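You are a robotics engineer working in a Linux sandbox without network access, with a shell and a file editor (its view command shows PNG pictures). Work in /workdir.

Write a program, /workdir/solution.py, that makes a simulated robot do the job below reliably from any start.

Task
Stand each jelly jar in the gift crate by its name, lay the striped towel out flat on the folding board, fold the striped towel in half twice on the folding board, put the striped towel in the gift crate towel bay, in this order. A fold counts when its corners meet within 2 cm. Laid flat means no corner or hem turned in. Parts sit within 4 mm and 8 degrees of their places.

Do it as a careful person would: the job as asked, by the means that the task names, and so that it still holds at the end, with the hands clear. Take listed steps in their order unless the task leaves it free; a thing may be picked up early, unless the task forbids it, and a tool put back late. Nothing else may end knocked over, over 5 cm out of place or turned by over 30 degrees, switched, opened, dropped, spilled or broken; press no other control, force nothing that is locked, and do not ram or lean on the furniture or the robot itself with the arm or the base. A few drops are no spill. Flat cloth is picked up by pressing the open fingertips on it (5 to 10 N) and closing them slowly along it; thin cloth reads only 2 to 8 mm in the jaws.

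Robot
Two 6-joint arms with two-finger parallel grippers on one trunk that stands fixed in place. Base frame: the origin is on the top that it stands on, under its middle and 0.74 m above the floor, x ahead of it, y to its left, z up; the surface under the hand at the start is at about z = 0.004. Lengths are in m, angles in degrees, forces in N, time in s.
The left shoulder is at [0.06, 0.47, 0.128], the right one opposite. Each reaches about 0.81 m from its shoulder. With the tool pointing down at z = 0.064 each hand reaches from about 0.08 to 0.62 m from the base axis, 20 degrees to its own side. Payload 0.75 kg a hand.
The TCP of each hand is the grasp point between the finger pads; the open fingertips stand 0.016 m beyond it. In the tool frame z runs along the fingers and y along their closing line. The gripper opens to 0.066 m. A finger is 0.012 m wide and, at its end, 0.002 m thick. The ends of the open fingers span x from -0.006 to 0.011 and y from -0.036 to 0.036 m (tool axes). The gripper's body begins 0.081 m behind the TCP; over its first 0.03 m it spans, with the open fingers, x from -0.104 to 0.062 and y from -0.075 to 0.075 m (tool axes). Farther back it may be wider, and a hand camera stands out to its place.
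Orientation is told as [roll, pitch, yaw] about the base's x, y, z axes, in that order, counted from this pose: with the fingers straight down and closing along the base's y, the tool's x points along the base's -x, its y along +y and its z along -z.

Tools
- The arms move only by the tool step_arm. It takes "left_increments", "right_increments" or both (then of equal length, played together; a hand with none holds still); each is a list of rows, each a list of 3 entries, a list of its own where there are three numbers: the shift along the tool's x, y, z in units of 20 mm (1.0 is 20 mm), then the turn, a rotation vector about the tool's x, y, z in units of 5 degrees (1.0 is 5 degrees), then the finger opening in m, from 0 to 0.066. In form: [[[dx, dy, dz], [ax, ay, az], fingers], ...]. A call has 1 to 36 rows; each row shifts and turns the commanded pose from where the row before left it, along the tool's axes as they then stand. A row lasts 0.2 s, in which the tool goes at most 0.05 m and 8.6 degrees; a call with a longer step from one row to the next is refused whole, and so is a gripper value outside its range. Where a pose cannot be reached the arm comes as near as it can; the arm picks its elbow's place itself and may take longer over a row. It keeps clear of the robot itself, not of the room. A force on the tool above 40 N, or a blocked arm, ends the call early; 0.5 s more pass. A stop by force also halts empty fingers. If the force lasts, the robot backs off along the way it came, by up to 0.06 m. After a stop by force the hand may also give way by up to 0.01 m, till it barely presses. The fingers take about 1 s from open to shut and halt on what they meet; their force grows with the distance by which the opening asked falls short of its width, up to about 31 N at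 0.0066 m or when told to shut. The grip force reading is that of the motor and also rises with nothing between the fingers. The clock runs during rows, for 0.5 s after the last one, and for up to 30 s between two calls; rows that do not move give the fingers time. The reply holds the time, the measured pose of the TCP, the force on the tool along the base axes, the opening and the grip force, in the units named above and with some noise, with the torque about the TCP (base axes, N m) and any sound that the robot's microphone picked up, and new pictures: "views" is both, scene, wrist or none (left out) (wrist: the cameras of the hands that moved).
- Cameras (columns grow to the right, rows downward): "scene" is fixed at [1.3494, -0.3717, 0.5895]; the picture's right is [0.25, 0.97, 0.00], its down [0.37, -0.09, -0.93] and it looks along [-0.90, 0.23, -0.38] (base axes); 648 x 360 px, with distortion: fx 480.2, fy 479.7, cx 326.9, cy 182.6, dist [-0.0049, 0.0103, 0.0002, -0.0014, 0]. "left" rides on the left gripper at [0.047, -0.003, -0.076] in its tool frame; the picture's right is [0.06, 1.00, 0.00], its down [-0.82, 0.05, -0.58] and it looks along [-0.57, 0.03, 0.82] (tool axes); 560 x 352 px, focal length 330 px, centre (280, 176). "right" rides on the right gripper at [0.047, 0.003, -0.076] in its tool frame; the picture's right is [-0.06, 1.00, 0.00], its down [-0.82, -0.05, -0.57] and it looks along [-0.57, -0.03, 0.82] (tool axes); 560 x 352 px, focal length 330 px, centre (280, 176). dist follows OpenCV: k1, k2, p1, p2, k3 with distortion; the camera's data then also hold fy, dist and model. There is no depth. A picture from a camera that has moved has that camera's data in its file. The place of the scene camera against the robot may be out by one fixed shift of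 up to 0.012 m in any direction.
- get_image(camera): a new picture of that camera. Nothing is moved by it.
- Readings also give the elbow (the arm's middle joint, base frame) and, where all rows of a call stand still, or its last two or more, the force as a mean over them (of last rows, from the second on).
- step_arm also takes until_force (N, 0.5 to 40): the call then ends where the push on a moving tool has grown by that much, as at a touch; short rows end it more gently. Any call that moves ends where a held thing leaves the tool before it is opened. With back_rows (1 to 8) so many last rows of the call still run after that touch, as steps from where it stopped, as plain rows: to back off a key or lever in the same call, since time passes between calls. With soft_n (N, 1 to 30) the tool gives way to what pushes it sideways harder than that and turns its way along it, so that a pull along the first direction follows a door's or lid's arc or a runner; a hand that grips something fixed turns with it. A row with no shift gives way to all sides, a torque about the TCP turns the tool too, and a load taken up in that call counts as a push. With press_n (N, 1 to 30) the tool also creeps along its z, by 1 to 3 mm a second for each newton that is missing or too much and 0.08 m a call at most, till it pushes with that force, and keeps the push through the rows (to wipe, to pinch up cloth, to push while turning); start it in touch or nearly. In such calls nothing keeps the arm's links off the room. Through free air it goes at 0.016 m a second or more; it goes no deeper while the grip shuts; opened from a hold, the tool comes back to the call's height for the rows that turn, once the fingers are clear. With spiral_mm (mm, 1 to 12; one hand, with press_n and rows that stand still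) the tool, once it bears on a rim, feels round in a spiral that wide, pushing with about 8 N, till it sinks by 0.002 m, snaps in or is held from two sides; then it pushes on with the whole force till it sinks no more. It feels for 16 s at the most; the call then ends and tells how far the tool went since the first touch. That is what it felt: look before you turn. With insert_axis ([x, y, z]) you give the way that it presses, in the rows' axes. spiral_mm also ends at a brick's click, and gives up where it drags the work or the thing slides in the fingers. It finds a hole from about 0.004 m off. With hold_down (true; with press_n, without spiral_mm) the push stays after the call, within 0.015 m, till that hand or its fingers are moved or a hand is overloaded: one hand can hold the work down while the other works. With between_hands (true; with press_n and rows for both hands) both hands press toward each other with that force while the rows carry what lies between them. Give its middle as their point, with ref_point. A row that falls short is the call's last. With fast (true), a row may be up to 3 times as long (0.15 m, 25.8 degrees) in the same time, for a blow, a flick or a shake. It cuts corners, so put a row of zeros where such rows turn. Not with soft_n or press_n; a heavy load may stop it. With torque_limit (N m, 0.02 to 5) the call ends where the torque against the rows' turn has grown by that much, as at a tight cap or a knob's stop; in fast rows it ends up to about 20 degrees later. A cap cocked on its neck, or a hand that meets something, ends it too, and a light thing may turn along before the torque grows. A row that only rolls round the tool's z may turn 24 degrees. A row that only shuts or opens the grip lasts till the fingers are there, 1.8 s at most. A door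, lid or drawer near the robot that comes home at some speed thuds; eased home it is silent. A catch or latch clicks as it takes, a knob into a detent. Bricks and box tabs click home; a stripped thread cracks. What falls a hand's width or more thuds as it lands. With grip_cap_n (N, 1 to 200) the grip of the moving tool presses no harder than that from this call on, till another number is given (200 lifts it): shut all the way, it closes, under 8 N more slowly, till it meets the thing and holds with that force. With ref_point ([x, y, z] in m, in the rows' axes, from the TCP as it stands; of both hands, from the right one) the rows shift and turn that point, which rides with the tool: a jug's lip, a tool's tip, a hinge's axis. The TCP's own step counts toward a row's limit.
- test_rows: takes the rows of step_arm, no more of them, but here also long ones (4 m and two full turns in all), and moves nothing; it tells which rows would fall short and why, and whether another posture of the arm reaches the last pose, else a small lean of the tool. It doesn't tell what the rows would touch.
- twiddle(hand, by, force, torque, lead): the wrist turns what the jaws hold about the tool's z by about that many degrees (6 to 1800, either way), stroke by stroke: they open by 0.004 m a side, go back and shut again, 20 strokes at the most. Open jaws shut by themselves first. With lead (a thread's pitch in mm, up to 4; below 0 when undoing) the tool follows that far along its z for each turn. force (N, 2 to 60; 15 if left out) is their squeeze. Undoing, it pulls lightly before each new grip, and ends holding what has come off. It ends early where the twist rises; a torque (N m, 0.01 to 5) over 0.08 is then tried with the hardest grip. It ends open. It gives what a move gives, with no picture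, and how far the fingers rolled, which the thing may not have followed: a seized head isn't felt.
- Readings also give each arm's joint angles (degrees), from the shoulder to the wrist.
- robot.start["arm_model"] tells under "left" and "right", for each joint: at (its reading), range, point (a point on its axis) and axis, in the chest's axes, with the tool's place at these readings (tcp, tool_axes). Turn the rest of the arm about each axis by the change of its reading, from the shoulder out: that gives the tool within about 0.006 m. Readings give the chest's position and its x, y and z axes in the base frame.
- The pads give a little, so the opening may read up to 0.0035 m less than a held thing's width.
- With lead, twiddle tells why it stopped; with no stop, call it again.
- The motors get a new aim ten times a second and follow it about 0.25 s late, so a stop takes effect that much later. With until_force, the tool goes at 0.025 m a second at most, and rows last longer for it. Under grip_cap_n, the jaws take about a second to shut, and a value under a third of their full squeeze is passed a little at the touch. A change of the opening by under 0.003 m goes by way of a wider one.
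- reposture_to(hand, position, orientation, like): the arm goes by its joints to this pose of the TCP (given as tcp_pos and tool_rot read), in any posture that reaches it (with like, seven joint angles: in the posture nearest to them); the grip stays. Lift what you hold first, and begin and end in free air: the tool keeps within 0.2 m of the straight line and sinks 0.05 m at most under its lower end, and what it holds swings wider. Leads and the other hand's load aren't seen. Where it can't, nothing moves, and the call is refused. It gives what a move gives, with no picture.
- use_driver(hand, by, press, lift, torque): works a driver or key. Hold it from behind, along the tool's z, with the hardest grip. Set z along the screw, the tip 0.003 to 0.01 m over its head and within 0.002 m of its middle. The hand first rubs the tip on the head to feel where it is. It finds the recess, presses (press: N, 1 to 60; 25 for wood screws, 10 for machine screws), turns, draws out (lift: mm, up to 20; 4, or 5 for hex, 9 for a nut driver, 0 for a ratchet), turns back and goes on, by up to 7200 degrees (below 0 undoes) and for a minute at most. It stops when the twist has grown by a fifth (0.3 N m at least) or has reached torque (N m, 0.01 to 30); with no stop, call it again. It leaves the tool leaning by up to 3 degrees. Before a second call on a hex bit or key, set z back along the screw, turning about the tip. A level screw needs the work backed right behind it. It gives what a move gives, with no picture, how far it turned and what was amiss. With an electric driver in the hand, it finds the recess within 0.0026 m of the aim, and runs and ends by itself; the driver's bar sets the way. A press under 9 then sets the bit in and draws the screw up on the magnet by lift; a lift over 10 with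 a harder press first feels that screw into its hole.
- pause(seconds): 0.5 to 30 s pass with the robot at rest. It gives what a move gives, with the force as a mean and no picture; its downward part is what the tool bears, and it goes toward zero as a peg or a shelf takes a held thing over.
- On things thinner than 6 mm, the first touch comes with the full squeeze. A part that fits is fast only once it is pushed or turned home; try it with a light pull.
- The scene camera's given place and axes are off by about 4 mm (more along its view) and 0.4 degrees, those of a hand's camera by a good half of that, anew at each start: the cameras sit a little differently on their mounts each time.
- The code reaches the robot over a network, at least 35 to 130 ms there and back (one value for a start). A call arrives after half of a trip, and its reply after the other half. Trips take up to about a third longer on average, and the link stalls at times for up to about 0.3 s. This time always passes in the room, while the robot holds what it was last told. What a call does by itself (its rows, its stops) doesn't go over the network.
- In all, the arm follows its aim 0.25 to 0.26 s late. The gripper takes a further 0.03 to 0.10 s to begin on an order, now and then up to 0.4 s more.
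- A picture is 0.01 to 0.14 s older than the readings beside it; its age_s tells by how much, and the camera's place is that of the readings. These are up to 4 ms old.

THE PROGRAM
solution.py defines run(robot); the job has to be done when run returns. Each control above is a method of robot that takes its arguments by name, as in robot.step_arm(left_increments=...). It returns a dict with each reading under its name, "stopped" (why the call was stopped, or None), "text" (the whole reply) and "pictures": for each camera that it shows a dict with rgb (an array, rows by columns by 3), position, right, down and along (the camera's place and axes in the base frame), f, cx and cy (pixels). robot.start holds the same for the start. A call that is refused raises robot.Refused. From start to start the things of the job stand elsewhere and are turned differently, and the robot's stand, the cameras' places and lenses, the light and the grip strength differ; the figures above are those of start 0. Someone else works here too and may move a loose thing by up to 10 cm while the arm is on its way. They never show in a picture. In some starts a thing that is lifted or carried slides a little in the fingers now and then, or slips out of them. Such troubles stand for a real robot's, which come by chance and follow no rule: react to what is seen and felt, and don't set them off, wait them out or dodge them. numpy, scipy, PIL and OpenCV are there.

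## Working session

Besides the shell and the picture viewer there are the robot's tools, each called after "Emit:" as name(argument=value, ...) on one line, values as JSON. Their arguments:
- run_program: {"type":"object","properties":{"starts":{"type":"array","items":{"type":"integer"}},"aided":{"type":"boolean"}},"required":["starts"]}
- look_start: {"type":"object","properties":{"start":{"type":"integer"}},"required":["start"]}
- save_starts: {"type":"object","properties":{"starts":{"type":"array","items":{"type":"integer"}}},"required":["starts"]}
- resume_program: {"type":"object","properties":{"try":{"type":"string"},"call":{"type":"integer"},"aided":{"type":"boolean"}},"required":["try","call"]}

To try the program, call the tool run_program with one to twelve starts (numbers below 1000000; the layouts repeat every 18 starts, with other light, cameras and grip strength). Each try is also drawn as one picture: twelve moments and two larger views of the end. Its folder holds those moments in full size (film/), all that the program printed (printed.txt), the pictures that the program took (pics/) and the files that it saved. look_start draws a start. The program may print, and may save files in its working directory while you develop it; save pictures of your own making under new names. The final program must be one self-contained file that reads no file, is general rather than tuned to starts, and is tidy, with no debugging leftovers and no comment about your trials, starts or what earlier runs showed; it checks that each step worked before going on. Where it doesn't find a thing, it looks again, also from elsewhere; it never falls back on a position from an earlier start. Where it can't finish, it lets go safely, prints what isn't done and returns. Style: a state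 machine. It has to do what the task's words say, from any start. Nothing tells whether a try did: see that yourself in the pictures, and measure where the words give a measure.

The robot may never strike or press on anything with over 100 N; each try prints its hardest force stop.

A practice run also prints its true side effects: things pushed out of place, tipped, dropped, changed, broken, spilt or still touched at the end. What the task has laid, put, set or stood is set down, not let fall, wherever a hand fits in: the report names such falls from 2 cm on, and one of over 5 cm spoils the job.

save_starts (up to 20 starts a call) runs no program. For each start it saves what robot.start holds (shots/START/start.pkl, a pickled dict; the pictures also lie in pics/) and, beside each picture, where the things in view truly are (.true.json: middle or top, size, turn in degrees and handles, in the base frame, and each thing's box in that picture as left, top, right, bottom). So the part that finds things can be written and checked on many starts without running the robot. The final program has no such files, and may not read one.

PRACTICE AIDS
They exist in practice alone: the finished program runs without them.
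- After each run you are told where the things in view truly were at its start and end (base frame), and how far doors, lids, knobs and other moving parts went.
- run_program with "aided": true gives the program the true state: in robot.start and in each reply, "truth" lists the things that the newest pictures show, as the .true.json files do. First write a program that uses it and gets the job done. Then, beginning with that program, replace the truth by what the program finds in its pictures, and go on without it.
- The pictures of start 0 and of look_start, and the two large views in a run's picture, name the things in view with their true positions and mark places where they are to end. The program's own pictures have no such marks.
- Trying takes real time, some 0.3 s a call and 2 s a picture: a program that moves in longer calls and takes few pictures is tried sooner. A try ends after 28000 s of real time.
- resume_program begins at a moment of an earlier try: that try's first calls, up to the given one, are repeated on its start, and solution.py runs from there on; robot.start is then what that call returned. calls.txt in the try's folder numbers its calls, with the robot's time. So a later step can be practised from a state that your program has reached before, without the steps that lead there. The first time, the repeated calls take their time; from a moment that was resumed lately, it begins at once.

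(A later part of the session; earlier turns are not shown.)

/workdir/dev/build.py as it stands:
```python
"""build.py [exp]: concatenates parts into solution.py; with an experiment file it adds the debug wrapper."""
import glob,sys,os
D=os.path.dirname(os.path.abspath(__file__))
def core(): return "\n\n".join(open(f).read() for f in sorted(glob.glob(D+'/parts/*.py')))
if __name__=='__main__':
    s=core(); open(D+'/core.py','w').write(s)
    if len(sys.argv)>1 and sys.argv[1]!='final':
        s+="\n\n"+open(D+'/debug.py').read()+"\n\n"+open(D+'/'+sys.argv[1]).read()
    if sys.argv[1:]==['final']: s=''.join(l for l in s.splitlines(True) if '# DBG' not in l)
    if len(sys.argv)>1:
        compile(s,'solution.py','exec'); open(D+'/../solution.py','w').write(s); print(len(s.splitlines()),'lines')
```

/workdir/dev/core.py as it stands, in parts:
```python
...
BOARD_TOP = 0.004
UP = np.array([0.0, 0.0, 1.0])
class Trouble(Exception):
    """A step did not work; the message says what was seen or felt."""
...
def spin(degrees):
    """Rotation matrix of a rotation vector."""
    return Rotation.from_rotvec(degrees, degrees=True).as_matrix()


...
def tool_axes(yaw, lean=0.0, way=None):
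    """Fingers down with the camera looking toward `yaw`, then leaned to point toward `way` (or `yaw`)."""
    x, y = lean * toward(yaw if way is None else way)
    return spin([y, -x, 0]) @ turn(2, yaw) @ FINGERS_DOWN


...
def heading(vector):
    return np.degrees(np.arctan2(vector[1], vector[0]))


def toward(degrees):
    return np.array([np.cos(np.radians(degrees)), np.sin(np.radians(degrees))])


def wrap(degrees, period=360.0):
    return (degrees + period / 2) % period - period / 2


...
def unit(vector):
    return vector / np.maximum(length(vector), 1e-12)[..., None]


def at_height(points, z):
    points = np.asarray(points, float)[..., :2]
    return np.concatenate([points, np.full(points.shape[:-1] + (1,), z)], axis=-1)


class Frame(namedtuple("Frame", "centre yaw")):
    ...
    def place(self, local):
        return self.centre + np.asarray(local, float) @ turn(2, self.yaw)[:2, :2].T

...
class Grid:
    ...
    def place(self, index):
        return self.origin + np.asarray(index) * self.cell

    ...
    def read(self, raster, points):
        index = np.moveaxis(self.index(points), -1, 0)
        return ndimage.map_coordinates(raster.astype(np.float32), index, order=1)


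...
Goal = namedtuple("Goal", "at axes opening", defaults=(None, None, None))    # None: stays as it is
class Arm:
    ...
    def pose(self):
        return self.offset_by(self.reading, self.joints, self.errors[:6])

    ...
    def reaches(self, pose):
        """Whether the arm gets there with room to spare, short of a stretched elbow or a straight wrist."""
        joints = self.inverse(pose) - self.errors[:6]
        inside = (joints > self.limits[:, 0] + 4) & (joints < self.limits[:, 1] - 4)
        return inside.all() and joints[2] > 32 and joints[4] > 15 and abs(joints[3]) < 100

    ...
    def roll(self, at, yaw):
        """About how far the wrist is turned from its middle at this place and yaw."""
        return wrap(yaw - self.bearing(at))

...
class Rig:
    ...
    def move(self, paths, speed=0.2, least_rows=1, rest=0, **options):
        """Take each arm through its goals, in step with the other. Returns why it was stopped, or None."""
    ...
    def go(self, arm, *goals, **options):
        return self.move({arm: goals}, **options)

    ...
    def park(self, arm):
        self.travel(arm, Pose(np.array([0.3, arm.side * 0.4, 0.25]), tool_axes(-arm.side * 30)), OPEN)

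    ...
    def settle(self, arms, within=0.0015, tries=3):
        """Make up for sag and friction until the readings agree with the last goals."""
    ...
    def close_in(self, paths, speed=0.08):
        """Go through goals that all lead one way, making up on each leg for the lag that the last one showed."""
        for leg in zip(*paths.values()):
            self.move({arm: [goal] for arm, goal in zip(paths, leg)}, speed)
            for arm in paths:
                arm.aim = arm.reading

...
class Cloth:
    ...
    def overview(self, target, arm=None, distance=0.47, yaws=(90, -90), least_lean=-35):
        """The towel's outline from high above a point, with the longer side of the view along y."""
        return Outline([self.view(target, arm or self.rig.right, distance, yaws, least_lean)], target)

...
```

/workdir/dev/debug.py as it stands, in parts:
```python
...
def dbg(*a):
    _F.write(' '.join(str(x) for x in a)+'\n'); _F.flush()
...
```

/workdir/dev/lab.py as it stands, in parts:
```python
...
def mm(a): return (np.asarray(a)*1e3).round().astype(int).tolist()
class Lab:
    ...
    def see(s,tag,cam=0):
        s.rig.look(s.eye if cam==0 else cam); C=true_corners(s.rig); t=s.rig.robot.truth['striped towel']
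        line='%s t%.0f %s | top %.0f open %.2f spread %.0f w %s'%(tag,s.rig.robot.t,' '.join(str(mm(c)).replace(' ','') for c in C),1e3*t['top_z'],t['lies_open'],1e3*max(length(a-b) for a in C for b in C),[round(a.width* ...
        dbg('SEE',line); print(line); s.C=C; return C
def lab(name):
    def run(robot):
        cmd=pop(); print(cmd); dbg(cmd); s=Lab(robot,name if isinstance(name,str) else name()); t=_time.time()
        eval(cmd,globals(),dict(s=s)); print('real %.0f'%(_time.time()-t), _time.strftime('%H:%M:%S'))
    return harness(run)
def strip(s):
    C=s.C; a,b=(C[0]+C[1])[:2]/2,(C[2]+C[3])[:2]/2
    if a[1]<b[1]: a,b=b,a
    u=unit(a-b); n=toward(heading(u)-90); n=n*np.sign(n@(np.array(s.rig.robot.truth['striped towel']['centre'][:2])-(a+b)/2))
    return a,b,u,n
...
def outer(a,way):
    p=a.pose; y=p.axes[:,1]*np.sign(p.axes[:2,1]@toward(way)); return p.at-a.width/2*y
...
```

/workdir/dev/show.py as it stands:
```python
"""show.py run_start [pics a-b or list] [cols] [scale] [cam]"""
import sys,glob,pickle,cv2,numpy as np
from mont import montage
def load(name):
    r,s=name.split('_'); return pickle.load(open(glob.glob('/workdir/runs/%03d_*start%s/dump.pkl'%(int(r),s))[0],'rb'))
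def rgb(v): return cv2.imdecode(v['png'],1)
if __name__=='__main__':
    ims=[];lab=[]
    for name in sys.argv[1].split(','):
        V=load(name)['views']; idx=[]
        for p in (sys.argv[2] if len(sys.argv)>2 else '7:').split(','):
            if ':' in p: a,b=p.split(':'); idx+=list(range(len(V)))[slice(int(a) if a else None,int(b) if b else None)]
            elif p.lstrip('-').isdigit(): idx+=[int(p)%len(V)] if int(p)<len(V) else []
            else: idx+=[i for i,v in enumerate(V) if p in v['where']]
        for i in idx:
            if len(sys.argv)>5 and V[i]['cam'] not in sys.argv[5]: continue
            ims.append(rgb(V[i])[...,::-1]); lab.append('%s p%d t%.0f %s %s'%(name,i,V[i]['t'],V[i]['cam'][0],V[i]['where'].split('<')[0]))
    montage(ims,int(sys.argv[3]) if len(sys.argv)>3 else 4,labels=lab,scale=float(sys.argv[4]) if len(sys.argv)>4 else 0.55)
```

View /workdir/tmp/m.png

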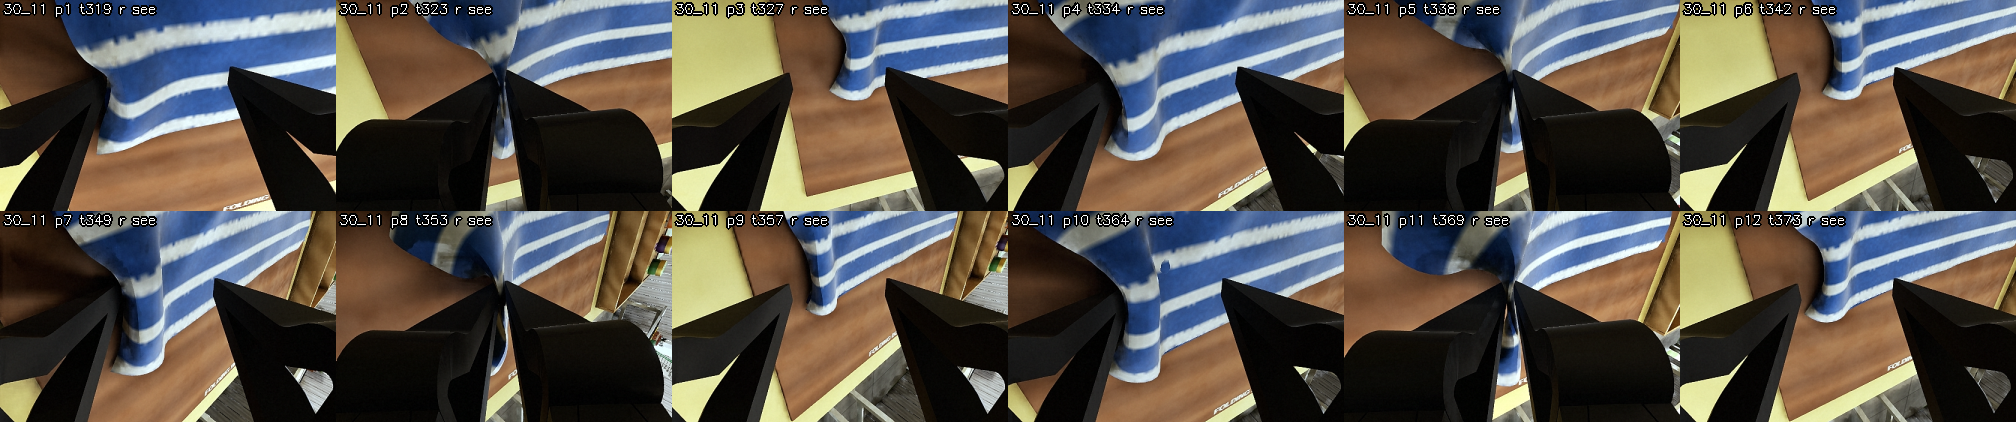

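```bash
cd /workdir/dev; cat > x4.py <<'E'
exec(open('/workdir/dev/lab.py').read())
class Hem(namedtuple('Hem','at way yaw aside')):
    def axes(h,lean):
        x,y=lean*toward(h.way); return spin([y,-x,0])@tool_axes(h.yaw,h.aside)
    def goal(h,tip,lean,opening):
        axes=h.axes(lean); y=axes[:,1]*np.sign(axes[:2,1]@toward(h.way))
        return Goal(tip+opening/2*y,axes,opening)
def hem_for(arm,at,way,lean):
    yaw=min(way+90,way-90,key=lambda y:abs(arm.roll(at,y)))
    for aside in sorted(np.arange(-30,31,2.),key=abs):
        h=Hem(at,way,yaw,aside); g=h.goal(at_height(at-0.012*toward(way),BOARD_TOP),lean,0.066)
        if arm.reaches(g): dbg('HEM',arm.name,h); return h
    raise Trouble('no reach')
def plough(s,H,lean,push=0.02,more=0.008,opening=0.066,force=5):
    rig=s.rig; base={a:BOARD_TOP for a in H}
    W=lambda a,d,z=0,o=opening:H[a].goal(at_height(H[a].at+d*toward(H[a].way),base[a]+z),lean,o)
    rig.move({a:[W(a,-0.012,0.06)] for a in H})
    rig.close_in({a:[W(a,-0.012,z) for z in(0.025,0.012,0.004)] for a in H},0.15)
    rig.move({a:[Goal()] for a in H},least_rows=4,press_n=force)
    info=lambda tag:[dbg(tag,a.name,'d %.1f z %.1f'%(1e3*(outer(a,H[a].way)[:2]-H[a].at)@toward(H[a].way),1e3*outer(a,H[a].way)[2]),a.force,a.width) for a in H]
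    info('TOUCH')
    for a in H: base[a]=outer(a,H[a].way)[2]
    stop=rig.move({a:[W(a,push)] for a in H},speed=0.025,press_n=force); info('PUSHED')
    for a in H: base[a]=outer(a,H[a].way)[2]; s.see(' pushed '+str(stop)[:20],a)
    rig.move({a:[W(a,push+more,0,0.0)] for a in H},least_rows=8,rest=2,press_n=force); info('SHUT')
def turn_over(s,H,ends,R,lean0,back,lean,z=0.022):
    rig=s.rig; l=R-back
    P=lambda a,d,z,ln:Goal(at_height(ends[a]-d*toward(H[a].way),z),H[a].axes(ln))
    way=[(R+l*np.cos(t),0.012+0.8*l*np.sin(t),np.interp(np.degrees(t),[0,120],[lean0,-lean])) for t in np.radians([25,55,90,120,150])]
    rig.move({a:[P(a,*w) for w in way[:3]] for a in H},speed=0.1); s.see('top',None)
    rig.move({a:[P(a,*w) for w in way[3:]]+[P(a,back,z,-lean)] for a in H},speed=0.08); rig.settle(list(H),0.002,2)
    for a in H: s.see('down %s'%mm(a.pose.at),a)
    u=lambda a:at_height(toward(H[a].way),0)
    rig.move({a:[Goal(a.goal.at+0.004*u(a),None,0.018)] for a in H},rest=2)
    rig.move({a:[Goal(a.goal.at+0.02*u(a)+0.02*UP)] for a in H},speed=0.04); s.see('opened',a)
    rig.move({a:[Goal(a.goal.at+0.025*u(a)),Goal(a.goal.at+0.025*u(a)+0.04*UP)] for a in H},speed=0.06)
def fold1(s,lean0=12,back=0.036,lean=20,inset=0.04,**k):
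    rig,L,R=s.rig,s.L,s.R; C=s.see('start',None)[:,:2]
    nr,fr,fl,nl=[C[np.argmin(C@d)] for d in ([1,1],[-1,1],[-1,-1],[1,-1])]
    al=unit(fl-fr); way=heading(al)+90
    H={L:hem_for(L,fl-inset*al,way,lean0),R:hem_for(R,fr+inset*al,way,lean0)}
    plough(s,H,lean0,**k); an=unit(nl-nr)
    turn_over(s,H,{L:nl-inset*an,R:nr+inset*an},0.127,lean0,back,lean)
    rig.park(L); s.cloth.overview(s.board.place([-0.03,0.0]),distance=0.4); s.see('FOLD1')
def fold2(s,lean0=25,back=0.04,lean=15,side=0.05,pull=0.02,**k):
    rig,L,R=s.rig,s.L,s.R; a,b,u,n=strip(s); way=heading(u); out=min(s.C[2][:2]@u,s.C[3][:2]@u,s.C[0][:2]@u,s.C[1][:2]@u)-b@u
    H={R:hem_for(R,b+side*n+0.7*out*u,way,lean0)}
    plough(s,H,lean0,**k)
    if pull:
        rig.go(R,Goal(R.goal.at+0.012*UP),Goal(R.goal.at+0.012*UP-at_height((pull+0.01)*u,0)),speed=0.06); s.see('pulled',None)
        C=s.C[np.argsort(s.C[:,1])[2:],:2]; a=C.mean(axis=0)
    turn_over(s,H,{R:a+side*n},0.177,lean0,back,lean)
    s.cloth.overview(a-0.08*u+0.06*n,distance=0.27); s.see('FOLD2'); s.un=u,n
def stow(s,lean0=20,side=0.05,**k):
    rig,L,R=s.rig,s.L,s.R; u,n=s.un; C=s.C[:,:2]; m=C.mean(axis=0); hem=m+side*n+0.7*((C@u).max()-m@u)*u
    rig.park(R); h=hem_for(L,hem,heading(-u),lean0); plough(s,{L:h},lean0,**k)
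    at=L.goal.at; bay=s.board.place([0.035,0.337]); D=0.135
    rig.go(L,Goal(at+at_height(-0.02*u,0.06),h.axes(10)),Goal(at_height(at[:2]-0.07*u,0.15),h.axes(0)),Goal(at_height(at[:2]-0.06*u,D+0.08)),speed=0.1); s.see('lifted',None)
    g=Hem(None,180,h.yaw-90+wrap(-90-h.way),0); end=bay+[0.088-0.036,-(0.063-side)*np.sign(n[0])*-1]
    P=lambda d,z,ln=0:Goal(at_height(end-[d,0],z),g.axes(ln))
    rig.go(L,P(D-0.01,D+0.08),P(D-0.01,D+0.03),speed=0.15); rig.settle([L],0.003,1); s.see('over',None)
    rig.go(L,P(D-0.025,D+0.005),P(0.75*D-0.02,0.8*D),P(0.03,0.05),P(0.008,0.025),P(0,0.016),speed=0.08); rig.settle([L],0.002,1); s.see('in',L)
    rig.go(L,g.goal(at_height(end+[0.045,0],0.016),0,0.055),least_rows=6,rest=1); rig.go(L,Goal(L.goal.at+0.08*UP),speed=0.1)
    s.cloth.overview(bay,L,0.3,(-90,)); s.see('STOWED',L)
run=lab('22_11')
E
python build.py x4.py; cat > queue.txt <<'E'
fold1(s),fold2(s),stow(s)
E
```

```text
1837 lines
```

Emit:
resume_program(try="022_start11", call=196, aided=true)

```text
start 11: the program ran to its end; ended at 359 s after 70 calls; force stops 0; side effects: none; picture: runs/031_start11/film.png
truly, at the start (base frame, m): cherry jelly jar middle [0.015, 0.235, 0.032], turned 152.0 degrees; peach jelly jar middle [0.153, 0.11, 0.032], turned -51.0 degrees; grape jelly jar middle [0.081, 0.314, 0.032], turned 58.0 degrees; mint jelly jar middle [0.139, 0.228, 0.032], turned 98.0 degrees; striped towel middle [0.398, -0.468, 0.018], its own corners [[0.317, -0.56, 0.001], [0.326, -0.5, 0.001], [0.388, -0.358, 0.004], [0.419, -0.487, 0.025]], 28% lying open; folding board top [0.31, -0.145, 0.004], turned 90.0 degrees; gift crate towel bay top [0.345, 0.192, 0.006], turned 90.0 degrees; gift crate middle [0.345, 0.24,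 0.021], turned 90.0 degrees
truly, at the end (base frame, m): cherry jelly jar middle [0.254, 0.353, 0.038], turned -146.0 degrees; peach jelly jar middle [0.315, 0.355, 0.038], turned -14.0 degrees; grape jelly jar middle [0.377, 0.355, 0.038], turned 111.0 degrees; mint jelly jar middle [0.439, 0.353, 0.038], turned 130.0 degrees; striped towel middle [0.315, 0.201, 0.01], its own corners [[0.401, 0.256, 0.007], [0.4, 0.258, 0.009], [0.4, 0.263, 0.012], [0.395, 0.253, 0.027]], 26% lying open; folding board top [0.31, -0.145, 0.004], turned 90.0 degrees; gift crate towel bay top [0.345, 0.192, 0.006], turned 90.0 degrees; gift crate middle [0.345, 0.24, 0.021], turned 90.0 degrees
fold1(s),fold2(s),stow(s)
start t261 [166,39,5] [422,41,5] [431,-314,9] [180,-310,5] | top 14 open 0.99 spread 441 w []
 pushed None t273 [166,39,5] [421,41,5] [430,-313,12] [180,-310,5] | top 14 open 0.99 spread 440 w []
 pushed None t273 [166,39,5] [421,41,5] [430,-313,12] [180,-310,5] | top 14 open 0.99 spread 440 w []
top t278 [165,35,5] [296,28,69] [329,-289,83] [195,-315,5] | top 97 open 0.57 spread 371 w [10.5, 8.2]
down [203, 3, 18] t282 [159,35,5] [214,34,22] [236,-298,28] [194,-314,5] | top 47 open 0.49 spread 351 w [10.5, 8.2]
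down [214, -270, 20] t282 [159,35,5] [214,34,22] [236,-298,28] [194,-314,5] | top 47 open 0.49 spread 351 w [10.5, 8.2]
opened t285 [159,35,5] [183,26,35] [179,-309,9] [194,-314,5] | top 35 open 0.51 spread 351 w [17.7, 18.0]
FOLD1 t296 [159,35,5] [158,31,11] [179,-309,9] [194,-314,5] | top 21 open 0.51 spread 351 w []
 pushed None t305 [159,35,5] [158,31,11] [179,-307,10] [196,-312,8] | top 21 open 0.51 spread 349 w []
pulled t309 [162,24,5] [161,19,10] [194,-327,21] [208,-326,20] | top 36 open 0.50 spread 353 w [2.7]
top t312 [163,21,5] [162,17,11] [173,-146,127] [200,-183,129] | top 132 open 0.33 spread 242 w [2.7]
down [215, -13, 23] t317 [163,25,5] [163,20,10] [161,4,32] [177,-26,43] | top 43 open 0.27 spread 65 w [2.4]
opened t320 [163,25,5] [162,20,10] [160,13,17] [171,4,22] | top 23 open 0.27 spread 28 w [18.4]
FOLD2 t326 [163,25,5] [162,20,10] [160,13,17] [171,4,22] | top 23 open 0.27 spread 28 w []
 pushed None t339 [164,18,5] [164,13,10] [160,6,16] [171,-2,22] | top 24 open 0.26 spread 27 w []
lifted t344 [177,-71,140] [176,-79,140] [170,-82,140] [189,-100,140] | top 143 open 0.14 spread 31 w [3.7]
over t349 [280,258,155] [276,260,155] [275,266,156] [245,246,162] | top 164 open 0.14 spread 38 w [3.7]
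in t354 [411,248,15] [406,250,24] [402,256,29] [392,244,38] | top 38 open 0.26 spread 30 w [4.4]
STOWED t359 [401,256,7] [400,258,9] [400,263,12] [395,253,27] | top 27 open 0.26 spread 21 w []
real 282 15:19:18
```

```bash
cd /workdir/dev; grep -E '^(TOUCH|PUSHED|SHUT|HEM)|reach|stopped' ../runs/031_start11/dbg.txt | cut -c1-200; python show.py 31_11 '1:' 6 0.55
```

```text
HEM left Hem(at=array([0.423, 0.001]), way=np.float64(181.45225797498318), yaw=np.float64(271.4522579749832), aside=np.float64(8.0))
HEM right Hem(at=array([ 0.43 , -0.274]), way=np.float64(181.45225797498318), yaw=np.float64(91.45225797498318), aside=np.float64(0.0))
TOUCH left d -12.6 z 5.3 [ 12.3 -10.9   8.5] 0.0653
TOUCH right d -11.1 z 2.5 [ 3.2  2.6 13.2] 0.0649
PUSHED left d 1.1 z 5.5 [10.  -5.3  4.8] 0.066
PUSHED right d 8.6 z 2.8 [13.1  4.8  4.3] 0.066
SHUT left d 35.7 z 5.5 [-10.8  19.8   9.1] 0.0105
SHUT right d 33.5 z 2.9 [-7.8 -5.7  9.3] 0.0085
HEM right Hem(at=array([ 0.2365, -0.3096]), way=np.float64(94.64662740702579), yaw=np.float64(4.64662740702579), aside=np.float64(0.0))
TOUCH right d -11.8 z 4.2 [-1.1 -2.6  8.3] 0.0656
PUSHED right d 13.6 z 4.2 [ -6.1 -11.3   5.5] 0.066
SHUT right d 35.5 z 6.9 [-0.3  2.4  5.8] 0.0031
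HEM left Hem(at=array([0.2133, 0.0262]), way=np.float64(-85.35337259297422), yaw=np.float64(4.646627407025775), aside=np.float64(0.0))
TOUCH left d -12.0 z 4.4 [-1.9  7.4 12.4] 0.066
PUSHED left d 13.2 z 4.3 [-4.5 15.1  4.7] 0.066
SHUT left d 39.5 z 8.8 [ 2.7 -3.6  8.7] 0.0061
#58 t344 stow<<module><run  L13 [0.2277, -0.0699, 0.1309] [2.4, -3.2, 2.3] F[0.2, 2.0, -0.4] w0.0037  left hand out of reach, approached as far as the arm can: row 9 (row 9: the arm is stretched; shor
```

View /workdir/tmp/m.png

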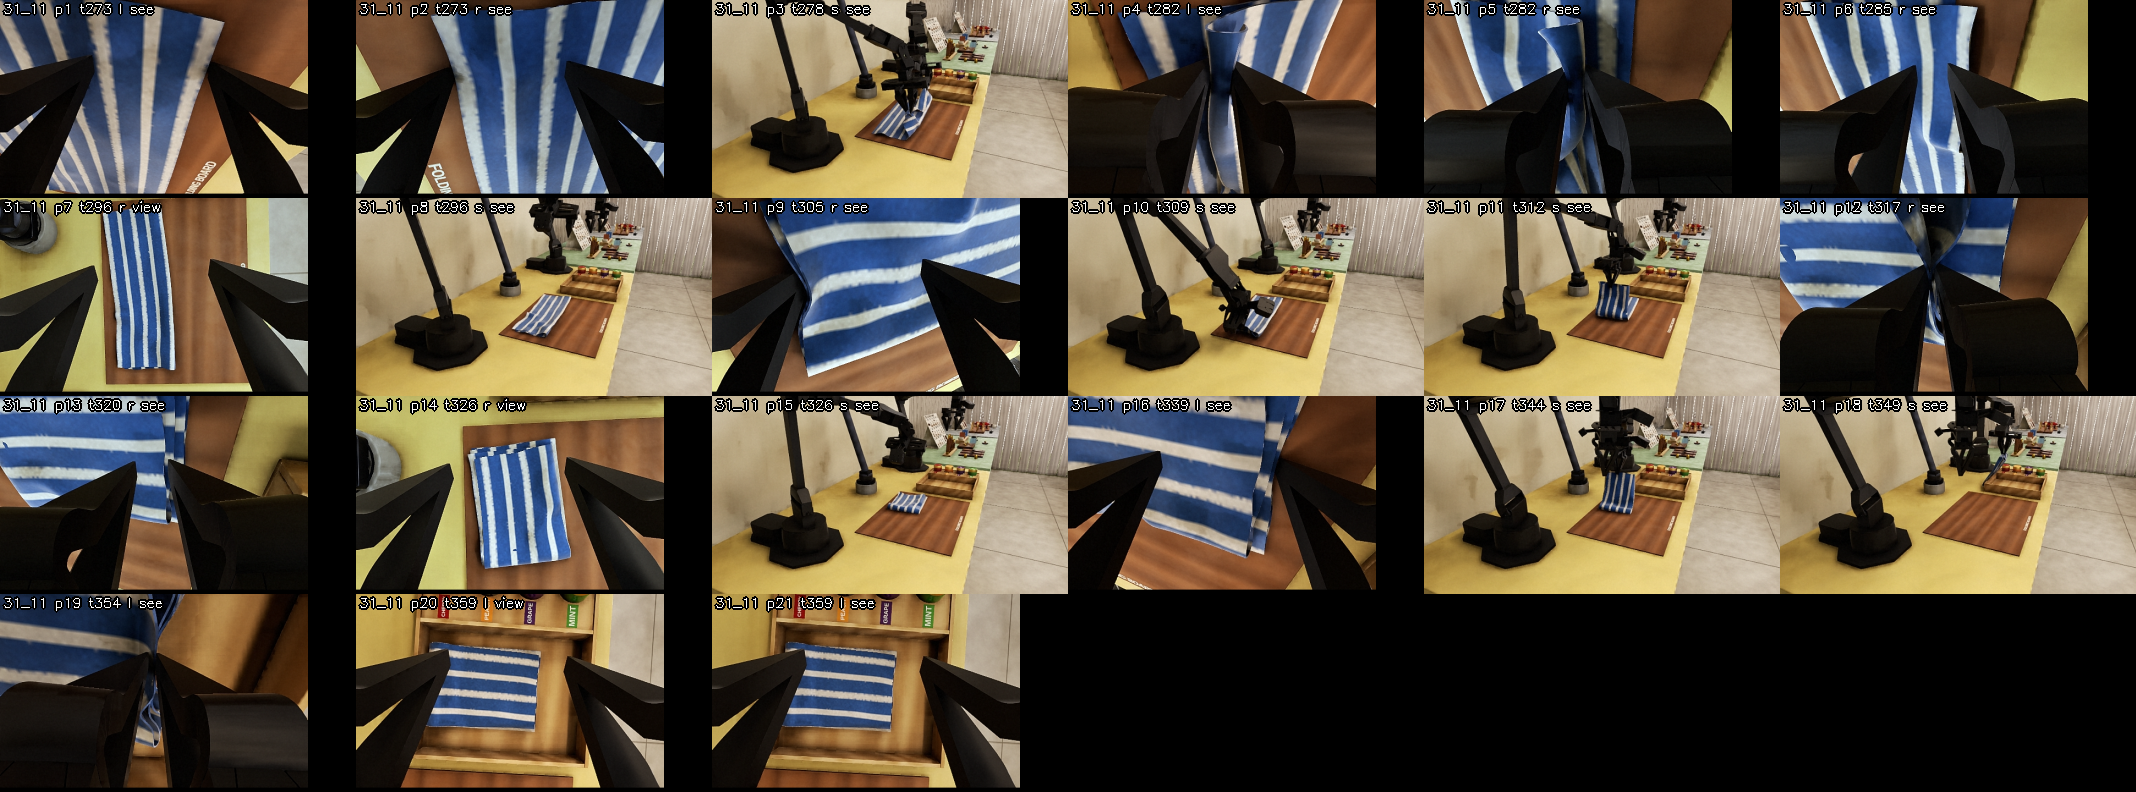

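```bash
cd /workdir/dev; wc -l parts/*.py; cat build.py; cat parts/00_head.py parts/10_geometry.py parts/20_arm.py
```

```text
   23 parts/00_head.py
  161 parts/10_geometry.py
  259 parts/20_arm.py
   94 parts/30_board.py
  121 parts/33_crate.py
  246 parts/36_jars.py
  121 parts/40_outline.py
  187 parts/50_cloth.py
  224 parts/60_spread.py
  125 parts/70_fold.py
  133 parts/80_job.py
 1694 total
"""build.py [exp]: concatenates parts into solution.py; with an experiment file it adds the debug wrapper."""
import glob,sys,os
D=os.path.dirname(os.path.abspath(__file__))
def core(): return "\n\n".join(open(f).read() for f in sorted(glob.glob(D+'/parts/*.py')))
if __name__=='__main__':
    s=core(); open(D+'/core.py','w').write(s)
    if len(sys.argv)>1 and sys.argv[1]!='final':
        s+="\n\n"+open(D+'/debug.py').read()+"\n\n"+open(D+'/'+sys.argv[1]).read()
    if sys.argv[1:]==['final']: s=''.join(l for l in s.splitlines(True) if '# DBG' not in l)
    if len(sys.argv)>1:
        compile(s,'solution.py','exec'); open(D+'/../solution.py','w').write(s); print(len(s.splitlines()),'lines')
"""Pack the gift crate: stand the jars by their names, spread the towel, fold it twice, put it in the bay.

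Lengths are in m and angles in degrees, in the base frame. A hand's pose is the true place of the
middle of its fingertips with the tool's axes; the readings are corrected by joint offsets that are
measured on the folding board at the start.
"""
from collections import Counter, namedtuple

import cv2
import numpy as np
from scipy import ndimage
from scipy.optimize import least_squares, linear_sum_assignment
from scipy.spatial.transform import Rotation

OPEN, SHUT = 0.066, 0.0
FINGERTIP = 0.016                       # beyond the TCP
BOARD_HALF = np.array([0.158, 0.203])
BOARD_TOP = 0.004
UP = np.array([0.0, 0.0, 1.0])


class Trouble(Exception):
    """A step did not work; the message says what was seen or felt."""
# ---------------------------------------------------------------- geometry

FINGERS_DOWN = np.diag([-1.0, 1.0, -1.0])
Pose = namedtuple("Pose", "at axes")


def turn(axis, degrees):
    """Rotation matrix about base axis 0, 1 or 2."""
    c, s = np.cos(np.radians(degrees)), np.sin(np.radians(degrees))
    i, j = (axis + 1) % 3, (axis + 2) % 3
    matrix = np.eye(3)
    matrix[i, i], matrix[i, j], matrix[j, i], matrix[j, j] = c, -s, s, c
    return matrix


def spin(degrees):
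    """Rotation matrix of a rotation vector."""
    return Rotation.from_rotvec(degrees, degrees=True).as_matrix()


def spin_between(first, second):
    """Rotation vector that takes the first axes to the second, told in the first."""
    return Rotation.from_matrix(first.T @ second).as_rotvec(degrees=True)


def tool_axes(yaw, lean=0.0, way=None):
    """Fingers down with the camera looking toward `yaw`, then leaned to point toward `way` (or `yaw`)."""
    x, y = lean * toward(yaw if way is None else way)
    return spin([y, -x, 0]) @ turn(2, yaw) @ FINGERS_DOWN


def yaw_and_lean(axes):
    """The yaw of tool axes, and their lean as a vector over the table."""
    lean = unit(axes[:2, 2]) * np.degrees(np.arccos(np.clip(-axes[2, 2], -1, 1)))
    return heading(-(spin([-lean[1], lean[0], 0]) @ axes)[:, 0]), lean


def heading(vector):
    return np.degrees(np.arctan2(vector[1], vector[0]))


def toward(degrees):
    return np.array([np.cos(np.radians(degrees)), np.sin(np.radians(degrees))])


def wrap(degrees, period=360.0):
    return (degrees + period / 2) % period - period / 2


def length(vector):
    return np.linalg.norm(vector, axis=-1)


def unit(vector):
    return vector / np.maximum(length(vector), 1e-12)[..., None]


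def at_height(points, z):
    points = np.asarray(points, float)[..., :2]
    return np.concatenate([points, np.full(points.shape[:-1] + (1,), z)], axis=-1)


class Frame(namedtuple("Frame", "centre yaw")):
    """Place and turn of a thing on the table."""

    def place(self, local):
        return self.centre + np.asarray(local, float) @ turn(2, self.yaw)[:2, :2].T

    def local(self, points):
        return (np.asarray(points, float)[..., :2] - self.centre) @ turn(2, self.yaw)[:2, :2]

    def corners(self, half):
        return self.place(np.array([[-1, -1], [1, -1], [1, 1], [-1, 1]]) * half)


class Grid:
    """A raster over the table: rows run along x, columns along y."""

    def __init__(self, centre, half, cell):
        count = np.round(np.broadcast_to(half, 2) / cell).astype(int)
        self.origin, self.cell, self.shape = np.asarray(centre[:2]) - count * cell, cell, tuple(2 * count + 1)

    def points(self):
        return self.place(np.moveaxis(np.indices(self.shape), 0, -1))

    def place(self, index):
        return self.origin + np.asarray(index) * self.cell

    def index(self, points):
        return (np.asarray(points)[..., :2] - self.origin) / self.cell

    def read(self, raster, points):
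        index = np.moveaxis(self.index(points), -1, 0)
        return ndimage.map_coordinates(raster.astype(np.float32), index, order=1)


class View:
    """A picture with the camera that took it. `axes` holds right, down and along as columns."""

    def __init__(self, picture):
        self.rgb = np.asarray(picture["rgb"], np.uint8)
        self.at = np.array(picture["position"], float)
        axes = np.array([picture["right"], picture["down"], picture["along"]], float).T
        self.axes = Rotation.from_matrix(axes).as_matrix()
        self.focal = np.array([picture["f"], picture.get("fy", picture["f"])], float)
        self.middle = np.array([picture["cx"], picture["cy"]], float) - 0.5
        self.distortion = np.array(picture.get("dist", np.zeros(5)), float)

    def project(self, points):
        """Pixels (column, row) of points; far outside the picture for points behind the camera."""
        seen = (np.asarray(points) - self.at) @ self.axes
        depth = np.maximum(seen[..., 2], 1e-6)
        x, y = np.clip(seen[..., 0] / depth, -2, 2), np.clip(seen[..., 1] / depth, -2, 2)
        k1, k2, p1, p2, k3 = self.distortion
        r2 = np.minimum(x * x + y * y, 1.0)
        radial = 1 + r2 * (k1 + r2 * (k2 + r2 * k3))
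        bent = np.stack([x * radial + 2 * p1 * x * y + p2 * (r2 + 2 * x * x),
                         y * radial + p1 * (r2 + 2 * y * y) + 2 * p2 * x * y], axis=-1)
        return np.where(seen[..., 2:] > 0.005, bent * self.focal + self.middle, -1e4)

    def sights(self, pixels):
        """Directions of pixels in the camera's own axes."""
        flat = (np.asarray(pixels, float) - self.middle) / self.focal
        if self.distortion.any() and flat.size:
            flat = cv2.undistortPoints(flat.reshape(-1, 1, 2), np.eye(3), self.distortion).reshape(flat.shape)
        return at_height(flat, 1.0)

    def on_level(self, pixels, z):
        rays = self.sights(pixels) @ self.axes.T
        return (self.at + rays * (z - self.at[2]) / np.minimum(rays[..., 2:], -1e-6))[..., :2]

    def colours(self, pixels):
        """Colours at a two-dimensional array of pixels; black outside the picture."""
        return cv2.remap(self.rgb.astype(np.float32), pixels.astype(np.float32), None, cv2.INTER_LINEAR)

    def from_above(self, grid, z):
        return self.colours(self.project(at_height(grid.points(), z)))


def disc(radius):
    return np.uint8(length(np.moveaxis(np.indices((2 * radius + 1,) * 2), 0, -1) - radius) <= radius + 0.3)


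def hsv(rgb):
    """Hue in degrees, saturation and brightness from 0 to 1."""
    return np.moveaxis(cv2.cvtColor(np.float32(rgb) / 255, cv2.COLOR_RGB2HSV), -1, 0)


def is_board(rgb):
    hue, saturation, brightness = hsv(rgb)
    return (hue > 10) & (hue < 32) & (saturation > 0.3) & (brightness > 0.2)


def is_table(rgb):
    hue, saturation, brightness = hsv(rgb)
    return (hue > 38) & (hue < 70) & (saturation > 0.14) & (brightness > 0.35)


def is_wood(rgb):
    hue, saturation, _ = hsv(rgb)
    return (hue > 5) & (hue < 60) & (saturation > 0.1)
# ---------------------------------------------------------------- arms

Goal = namedtuple("Goal", "at axes opening", defaults=(None, None, None))    # None: stays as it is


class Arm:
    """Kinematics, calibration and state of one arm."""

    UPPER_ARM = np.array([0.06, 0.0, 0.30])
    FOREARM = 0.30
    HAND = 0.1997 + FINGERTIP
    WRIST_TO_TOOL = turn(1, 90)
    CAMERA_AT = np.array([0.047, 0.0, -0.076 - FINGERTIP])
    CAMERA_PITCH = 35.0

    def __init__(self, name, start):
        model = start["arm_model"][name]
        self.name = name
        self.side = 1.0 if name == "left" else -1.0
        self.senses = np.array([-self.side, 1, 1, -self.side, 1, -self.side])
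        self.shoulder = np.add(start["chest position"], model["point"][1])
        self.limits = np.delete(model["range"], 2, axis=0)
        self.errors = np.zeros(12)      # joint offsets, then the camera's turn and shift on its mount
        self.opening = OPEN
        self.take_readings(start)
        self.aim = self.reading         # the commanded pose, in the readings' terms
        self.goal = self.pose           # where the last move was to end, in true terms

    def take_readings(self, reply):
        axes = Rotation.from_euler("xyz", reply[self.name + "_tool_rot"], degrees=True).as_matrix() @ FINGERS_DOWN
        self.reading = Pose(np.array(reply[self.name + "_tcp_pos"]) + FINGERTIP * axes[:, 2], axes)
        self.joints = np.delete(reply[self.name + "_joint angles"], 2)
        self.width = reply[self.name + "_grip_width"]
        self.force = np.array(reply[self.name + "_ft_force"])
        self.twist = reply[self.name + "_torque"] @ axes[:, 0]      # that one fingertip bearing more gives

    def forward(self, joints):
        q = joints * self.senses
        upper = turn(2, q[0]) @ turn(1, q[1])
        lower = upper @ turn(1, q[2] - 90)
        hand = lower @ turn(0, q[3]) @ turn(1, q[4]) @ turn(0, q[5])
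        at = self.shoulder + upper @ self.UPPER_ARM + self.FOREARM * lower[:, 0] + self.HAND * hand[:, 0]
        return Pose(at, hand @ self.WRIST_TO_TOOL)

    def inverse(self, pose):
        """Joint angles for a pose, with the arm stretched toward it where it is out of reach."""
        wrist = pose.at - self.HAND * pose.axes[:, 2] - self.shoulder
        span, upper = length(wrist), length(self.UPPER_ARM)
        rise = np.degrees(np.arcsin(wrist[2] / span))
        at_shoulder, at_wrist = (np.degrees(np.arccos(np.clip((a * a + span * span - b * b) / (2 * a * span), -1, 1)))
                                 for a, b in ((upper, self.FOREARM), (self.FOREARM, upper)))
        shoulder = heading(self.UPPER_ARM[::2]) - rise - at_shoulder
        slope = at_wrist - rise
        hand = (turn(2, heading(wrist)) @ turn(1, slope)).T @ pose.axes @ self.WRIST_TO_TOOL.T
        wrist_joints = np.degrees([np.arctan2(hand[1, 0], -hand[2, 0]), np.arccos(np.clip(hand[0, 0], -1, 1)),
                                   np.arctan2(hand[0, 1], hand[0, 2])])
        return np.array([heading(wrist), shoulder, slope + 90 - shoulder, *wrist_joints]) * self.senses

    def offset_by(self, pose, joints, offsets):
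        """The pose, carried along with the hand as the joints turn by the offsets."""
        before, after = self.forward(joints), self.forward(joints + offsets)
        change = after.axes @ before.axes.T
        return Pose(after.at + change @ (pose.at - before.at), change @ pose.axes)

    @property
    def pose(self):
        return self.offset_by(self.reading, self.joints, self.errors[:6])

    def as_read(self, pose):
        return self.offset_by(pose, self.inverse(pose), -self.errors[:6])

    def camera(self, told, joints, errors):
        """True pose of the hand camera from the one that came with its picture."""
        at, axes = self.offset_by(told, joints, errors[:6])
        return Pose(at + axes @ errors[9:], axes @ spin(errors[6:9]))

    def reaches(self, pose):
        """Whether the arm gets there with room to spare, short of a stretched elbow or a straight wrist."""
        joints = self.inverse(pose) - self.errors[:6]
        inside = (joints > self.limits[:, 0] + 4) & (joints < self.limits[:, 1] - 4)
        return inside.all() and joints[2] > 32 and joints[4] > 15 and abs(joints[3]) < 100

    def upright(self, at, yaw, least=0.0):
        """The pose at this place and yaw that leans no farther away from the shoulder than it has to."""
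        for lean in np.arange(least, 81, 2.0):
            pose = Pose(np.array(at, float), tool_axes(yaw, lean, self.bearing(at)))
            if self.reaches(pose):
                return pose
        raise Trouble(f"the {self.name} hand does not reach {np.round(at, 2)}")

    def level(self, at, yaw, most):
        """The most upright pose at this place and yaw that has both fingertips equally high, or None."""
        for lean in sorted(np.arange(-most, most + 1, 2.0), key=abs):
            pose = Pose(np.array(at, float), tool_axes(yaw, lean))
            if self.reaches(pose):
                return pose
        return None

    def roll(self, at, yaw):
        """About how far the wrist is turned from its middle at this place and yaw."""
        return wrap(yaw - self.bearing(at))

    def bearing(self, point):
        return heading(np.asarray(point)[:2] - self.shoulder[:2])

    def viewpoint(self, target, yaw, lean, distance):
        """The pose in which the camera looks at the target from that distance."""
        sight = tool_axes(yaw, lean + self.CAMERA_PITCH)[:, 2]
        axes = tool_axes(yaw, lean)
        return Pose(target - distance * sight - axes @ self.CAMERA_AT, axes)

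    def by_least_turn(self, yaws):
        now = self.roll(self.goal.at, yaw_and_lean(self.goal.axes)[0])
        return sorted(yaws, key=lambda yaw: abs(self.roll(self.goal.at, yaw) - now))

    def vantage(self, target, distance, yaws, least_lean=-35):
        """A viewpoint in reach that looks as steeply down as it can, from one of these yaws."""
        for reach in distance * np.array([1.0, 0.9, 0.8, 0.7, 0.6]):
            for lean in range(least_lean, least_lean + 35 if reach > 0.75 * distance else 40, 5):
                for yaw in yaws:
                    pose = self.viewpoint(target, yaw, lean, reach)
                    if self.reaches(pose) and self.is_clear(pose):
                        return pose
        raise Trouble(f"the {self.name} camera finds no view of {np.round(target, 2)}")

    def is_clear(self, pose):
        """Whether the hand keeps away from the table, its own shoulder and the pole in the middle."""
        hand = pose.at - np.outer([0.0, 0.1, 0.2], pose.axes[:, 2])
        return (pose.at[2] > 0.1 and length(hand[:, :2] - self.shoulder[:2]).min() > 0.13
                and length(hand[:, :2]).min() > 0.15)

    def between(self, start, end, share):
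        """A pose on the straight way between two others, which does not turn the wrist through its stop."""
        (yaw, lean), (end_yaw, end_lean) = yaw_and_lean(start.axes), yaw_and_lean(end.axes)
        yaw += share * (self.roll(end.at, end_yaw) - self.roll(start.at, yaw)
                        + wrap(self.bearing(end.at) - self.bearing(start.at)))
        lean = lean + share * (end_lean - lean)
        return Pose(start.at + share * (end.at - start.at), tool_axes(yaw, length(lean), heading(lean)))

    def rows_to(self, goal, count):
        """`count` rows of step_arm along the straight way to the goal."""
        start, opening = self.goal, self.opening
        left_over = self.as_read(start)
        lag = self.aim.at - left_over.at, spin_between(left_over.axes, self.aim.axes)
        rows = []
        for share in np.arange(1, count + 1) / count:
            at, axes = self.as_read(self.between(start, goal, share))
            aim = Pose(at + (1 - share) * lag[0], axes @ spin((1 - share) * lag[1]))
            shift = aim.at - self.aim.at - FINGERTIP * (aim.axes[:, 2] - self.aim.axes[:, 2])
            self.opening = opening + share * (goal.opening - opening)
            rows.append([(shift @ self.aim.axes / 0.02).tolist(), (spin_between(self.aim.axes, aim.axes) / 5).tolist(),
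                         float(np.clip(self.opening, SHUT, OPEN))])
            self.aim = aim
        self.goal = Pose(goal.at, goal.axes)
        return rows

    def complete(self, goal):
        goal = Goal(*goal)
        return Goal(self.goal.at if goal.at is None else np.array(goal.at, float),
                    self.goal.axes if goal.axes is None else goal.axes,
                    self.opening if goal.opening is None else goal.opening)

    def rows_needed(self, goal, speed):
        """Rows that keep a move within the speed and within what a row may do."""
        poses = [self.aim] + [self.as_read(self.between(self.goal, goal, share)) for share in np.arange(7) / 6]
        angles, ways = np.array([(length(spin_between(a.axes, b.axes)), length(a.at - b.at))
                                 for a, b in zip(poses, poses[1:])]).T
        angle = angles[0] + 6 * angles[1:].max()
        way = ways[0] + 6 * ways[1:].max() + FINGERTIP * np.radians(angle)
        return int(np.ceil(max(way / min(0.2 * speed, 0.045), angle / 7.8, 1e-3)))


class Rig:
    """Both arms and the cameras, in true terms."""

    MOST_ROWS = 36

    def __init__(self, robot):
        self.robot = robot
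        self.left, self.right = Arm("left", robot.start), Arm("right", robot.start)
        self.arms = (self.left, self.right)
        self.scene_errors = np.zeros(6)     # the scene camera's turn and shift

    def other(self, arm):
        return self.right if arm is self.left else self.left

    def move(self, paths, speed=0.2, least_rows=1, rest=0, **options):
        """Take each arm through its goals, in step with the other. Returns why it was stopped, or None."""
        rows = {arm: [] for arm in paths}
        for leg in zip(*paths.values()):
            goals = {arm: arm.complete(goal) for arm, goal in zip(paths, leg)}
            count = max(least_rows, *(arm.rows_needed(goal, speed) for arm, goal in goals.items()))
            for arm, goal in goals.items():
                rows[arm] += arm.rows_to(goal, count)
        for arm in paths:
            rows[arm] += [[[0, 0, 0], [0, 0, 0], rows[arm][-1][2]]] * rest
        for first in range(0, max(map(len, rows.values())), self.MOST_ROWS):
            call = {arm.name + "_increments": rows[arm][first:first + self.MOST_ROWS] for arm in paths}
            reply = self.robot.step_arm(**call, views="none", **options)
            for arm in self.arms:
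                arm.take_readings(reply)
            if reply["stopped"] or "press_n" in options:
                for arm in paths:
                    arm.aim, arm.goal = arm.reading, arm.pose
            if reply["stopped"]:
                return reply["stopped"]
        return None

    def go(self, arm, *goals, **options):
        return self.move({arm: goals}, **options)

    def travel(self, arm, pose, opening=None):
        """Take a free hand to a pose, in an arc round its shoulder, and let it come to rest."""
        at, axes = arm.between(arm.goal, pose, 0.5)
        first, half, last = (length(point[:2] - arm.shoulder[:2]) for point in (arm.goal.at, at, pose.at))
        outward = max(min(first, last, 0.25) - half, 0) * toward(arm.bearing(at))
        self.go(arm, Goal(at + at_height(outward, 0), axes), Goal(*pose, opening), speed=0.25, rest=1)

    def park(self, arm):
        self.travel(arm, Pose(np.array([0.3, arm.side * 0.4, 0.25]), tool_axes(-arm.side * 30)), OPEN)

    def make_way(self, arm):
        """Park the other arm, unless it is over on its own side already."""
        other = self.other(arm)
        if other.side * other.goal.at[1] < 0.3:
            self.park(other)

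    def settle(self, arms, within=0.0015, tries=3):
        """Make up for sag and friction until the readings agree with the last goals."""
        for _ in range(tries):
            off = [arm for arm in arms if length(arm.pose.at - arm.goal.at) > within
                   or length(spin_between(arm.pose.axes, arm.goal.axes)) > 600 * within]
            if not off:
                return
            for arm in off:
                arm.aim = arm.reading
            self.move({arm: [Goal()] for arm in off})

    def close_in(self, paths, speed=0.08):
        """Go through goals that all lead one way, making up on each leg for the lag that the last one showed."""
        for leg in zip(*paths.values()):
            self.move({arm: [goal] for arm, goal in zip(paths, leg)}, speed)
            for arm in paths:
                arm.aim = arm.reading

    def look(self, arm=None):
        """A new picture from an arm's camera, or from the scene camera."""
        name = arm.name if arm else "scene"
        view = View(self.robot.get_image(camera=name)["pictures"][name])
        view.arm, view.told = arm, Pose(view.at, view.axes)
        view.joints = arm.joints if arm else None
        view.at, view.axes = self.camera(view, arm.errors if arm else self.scene_errors)
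        return view

    @staticmethod
    def camera(view, errors):
        if view.arm:
            return view.arm.camera(view.told, view.joints, errors)
        return Pose(view.told.at + errors[3:], view.told.axes @ spin(errors[:3]))
```

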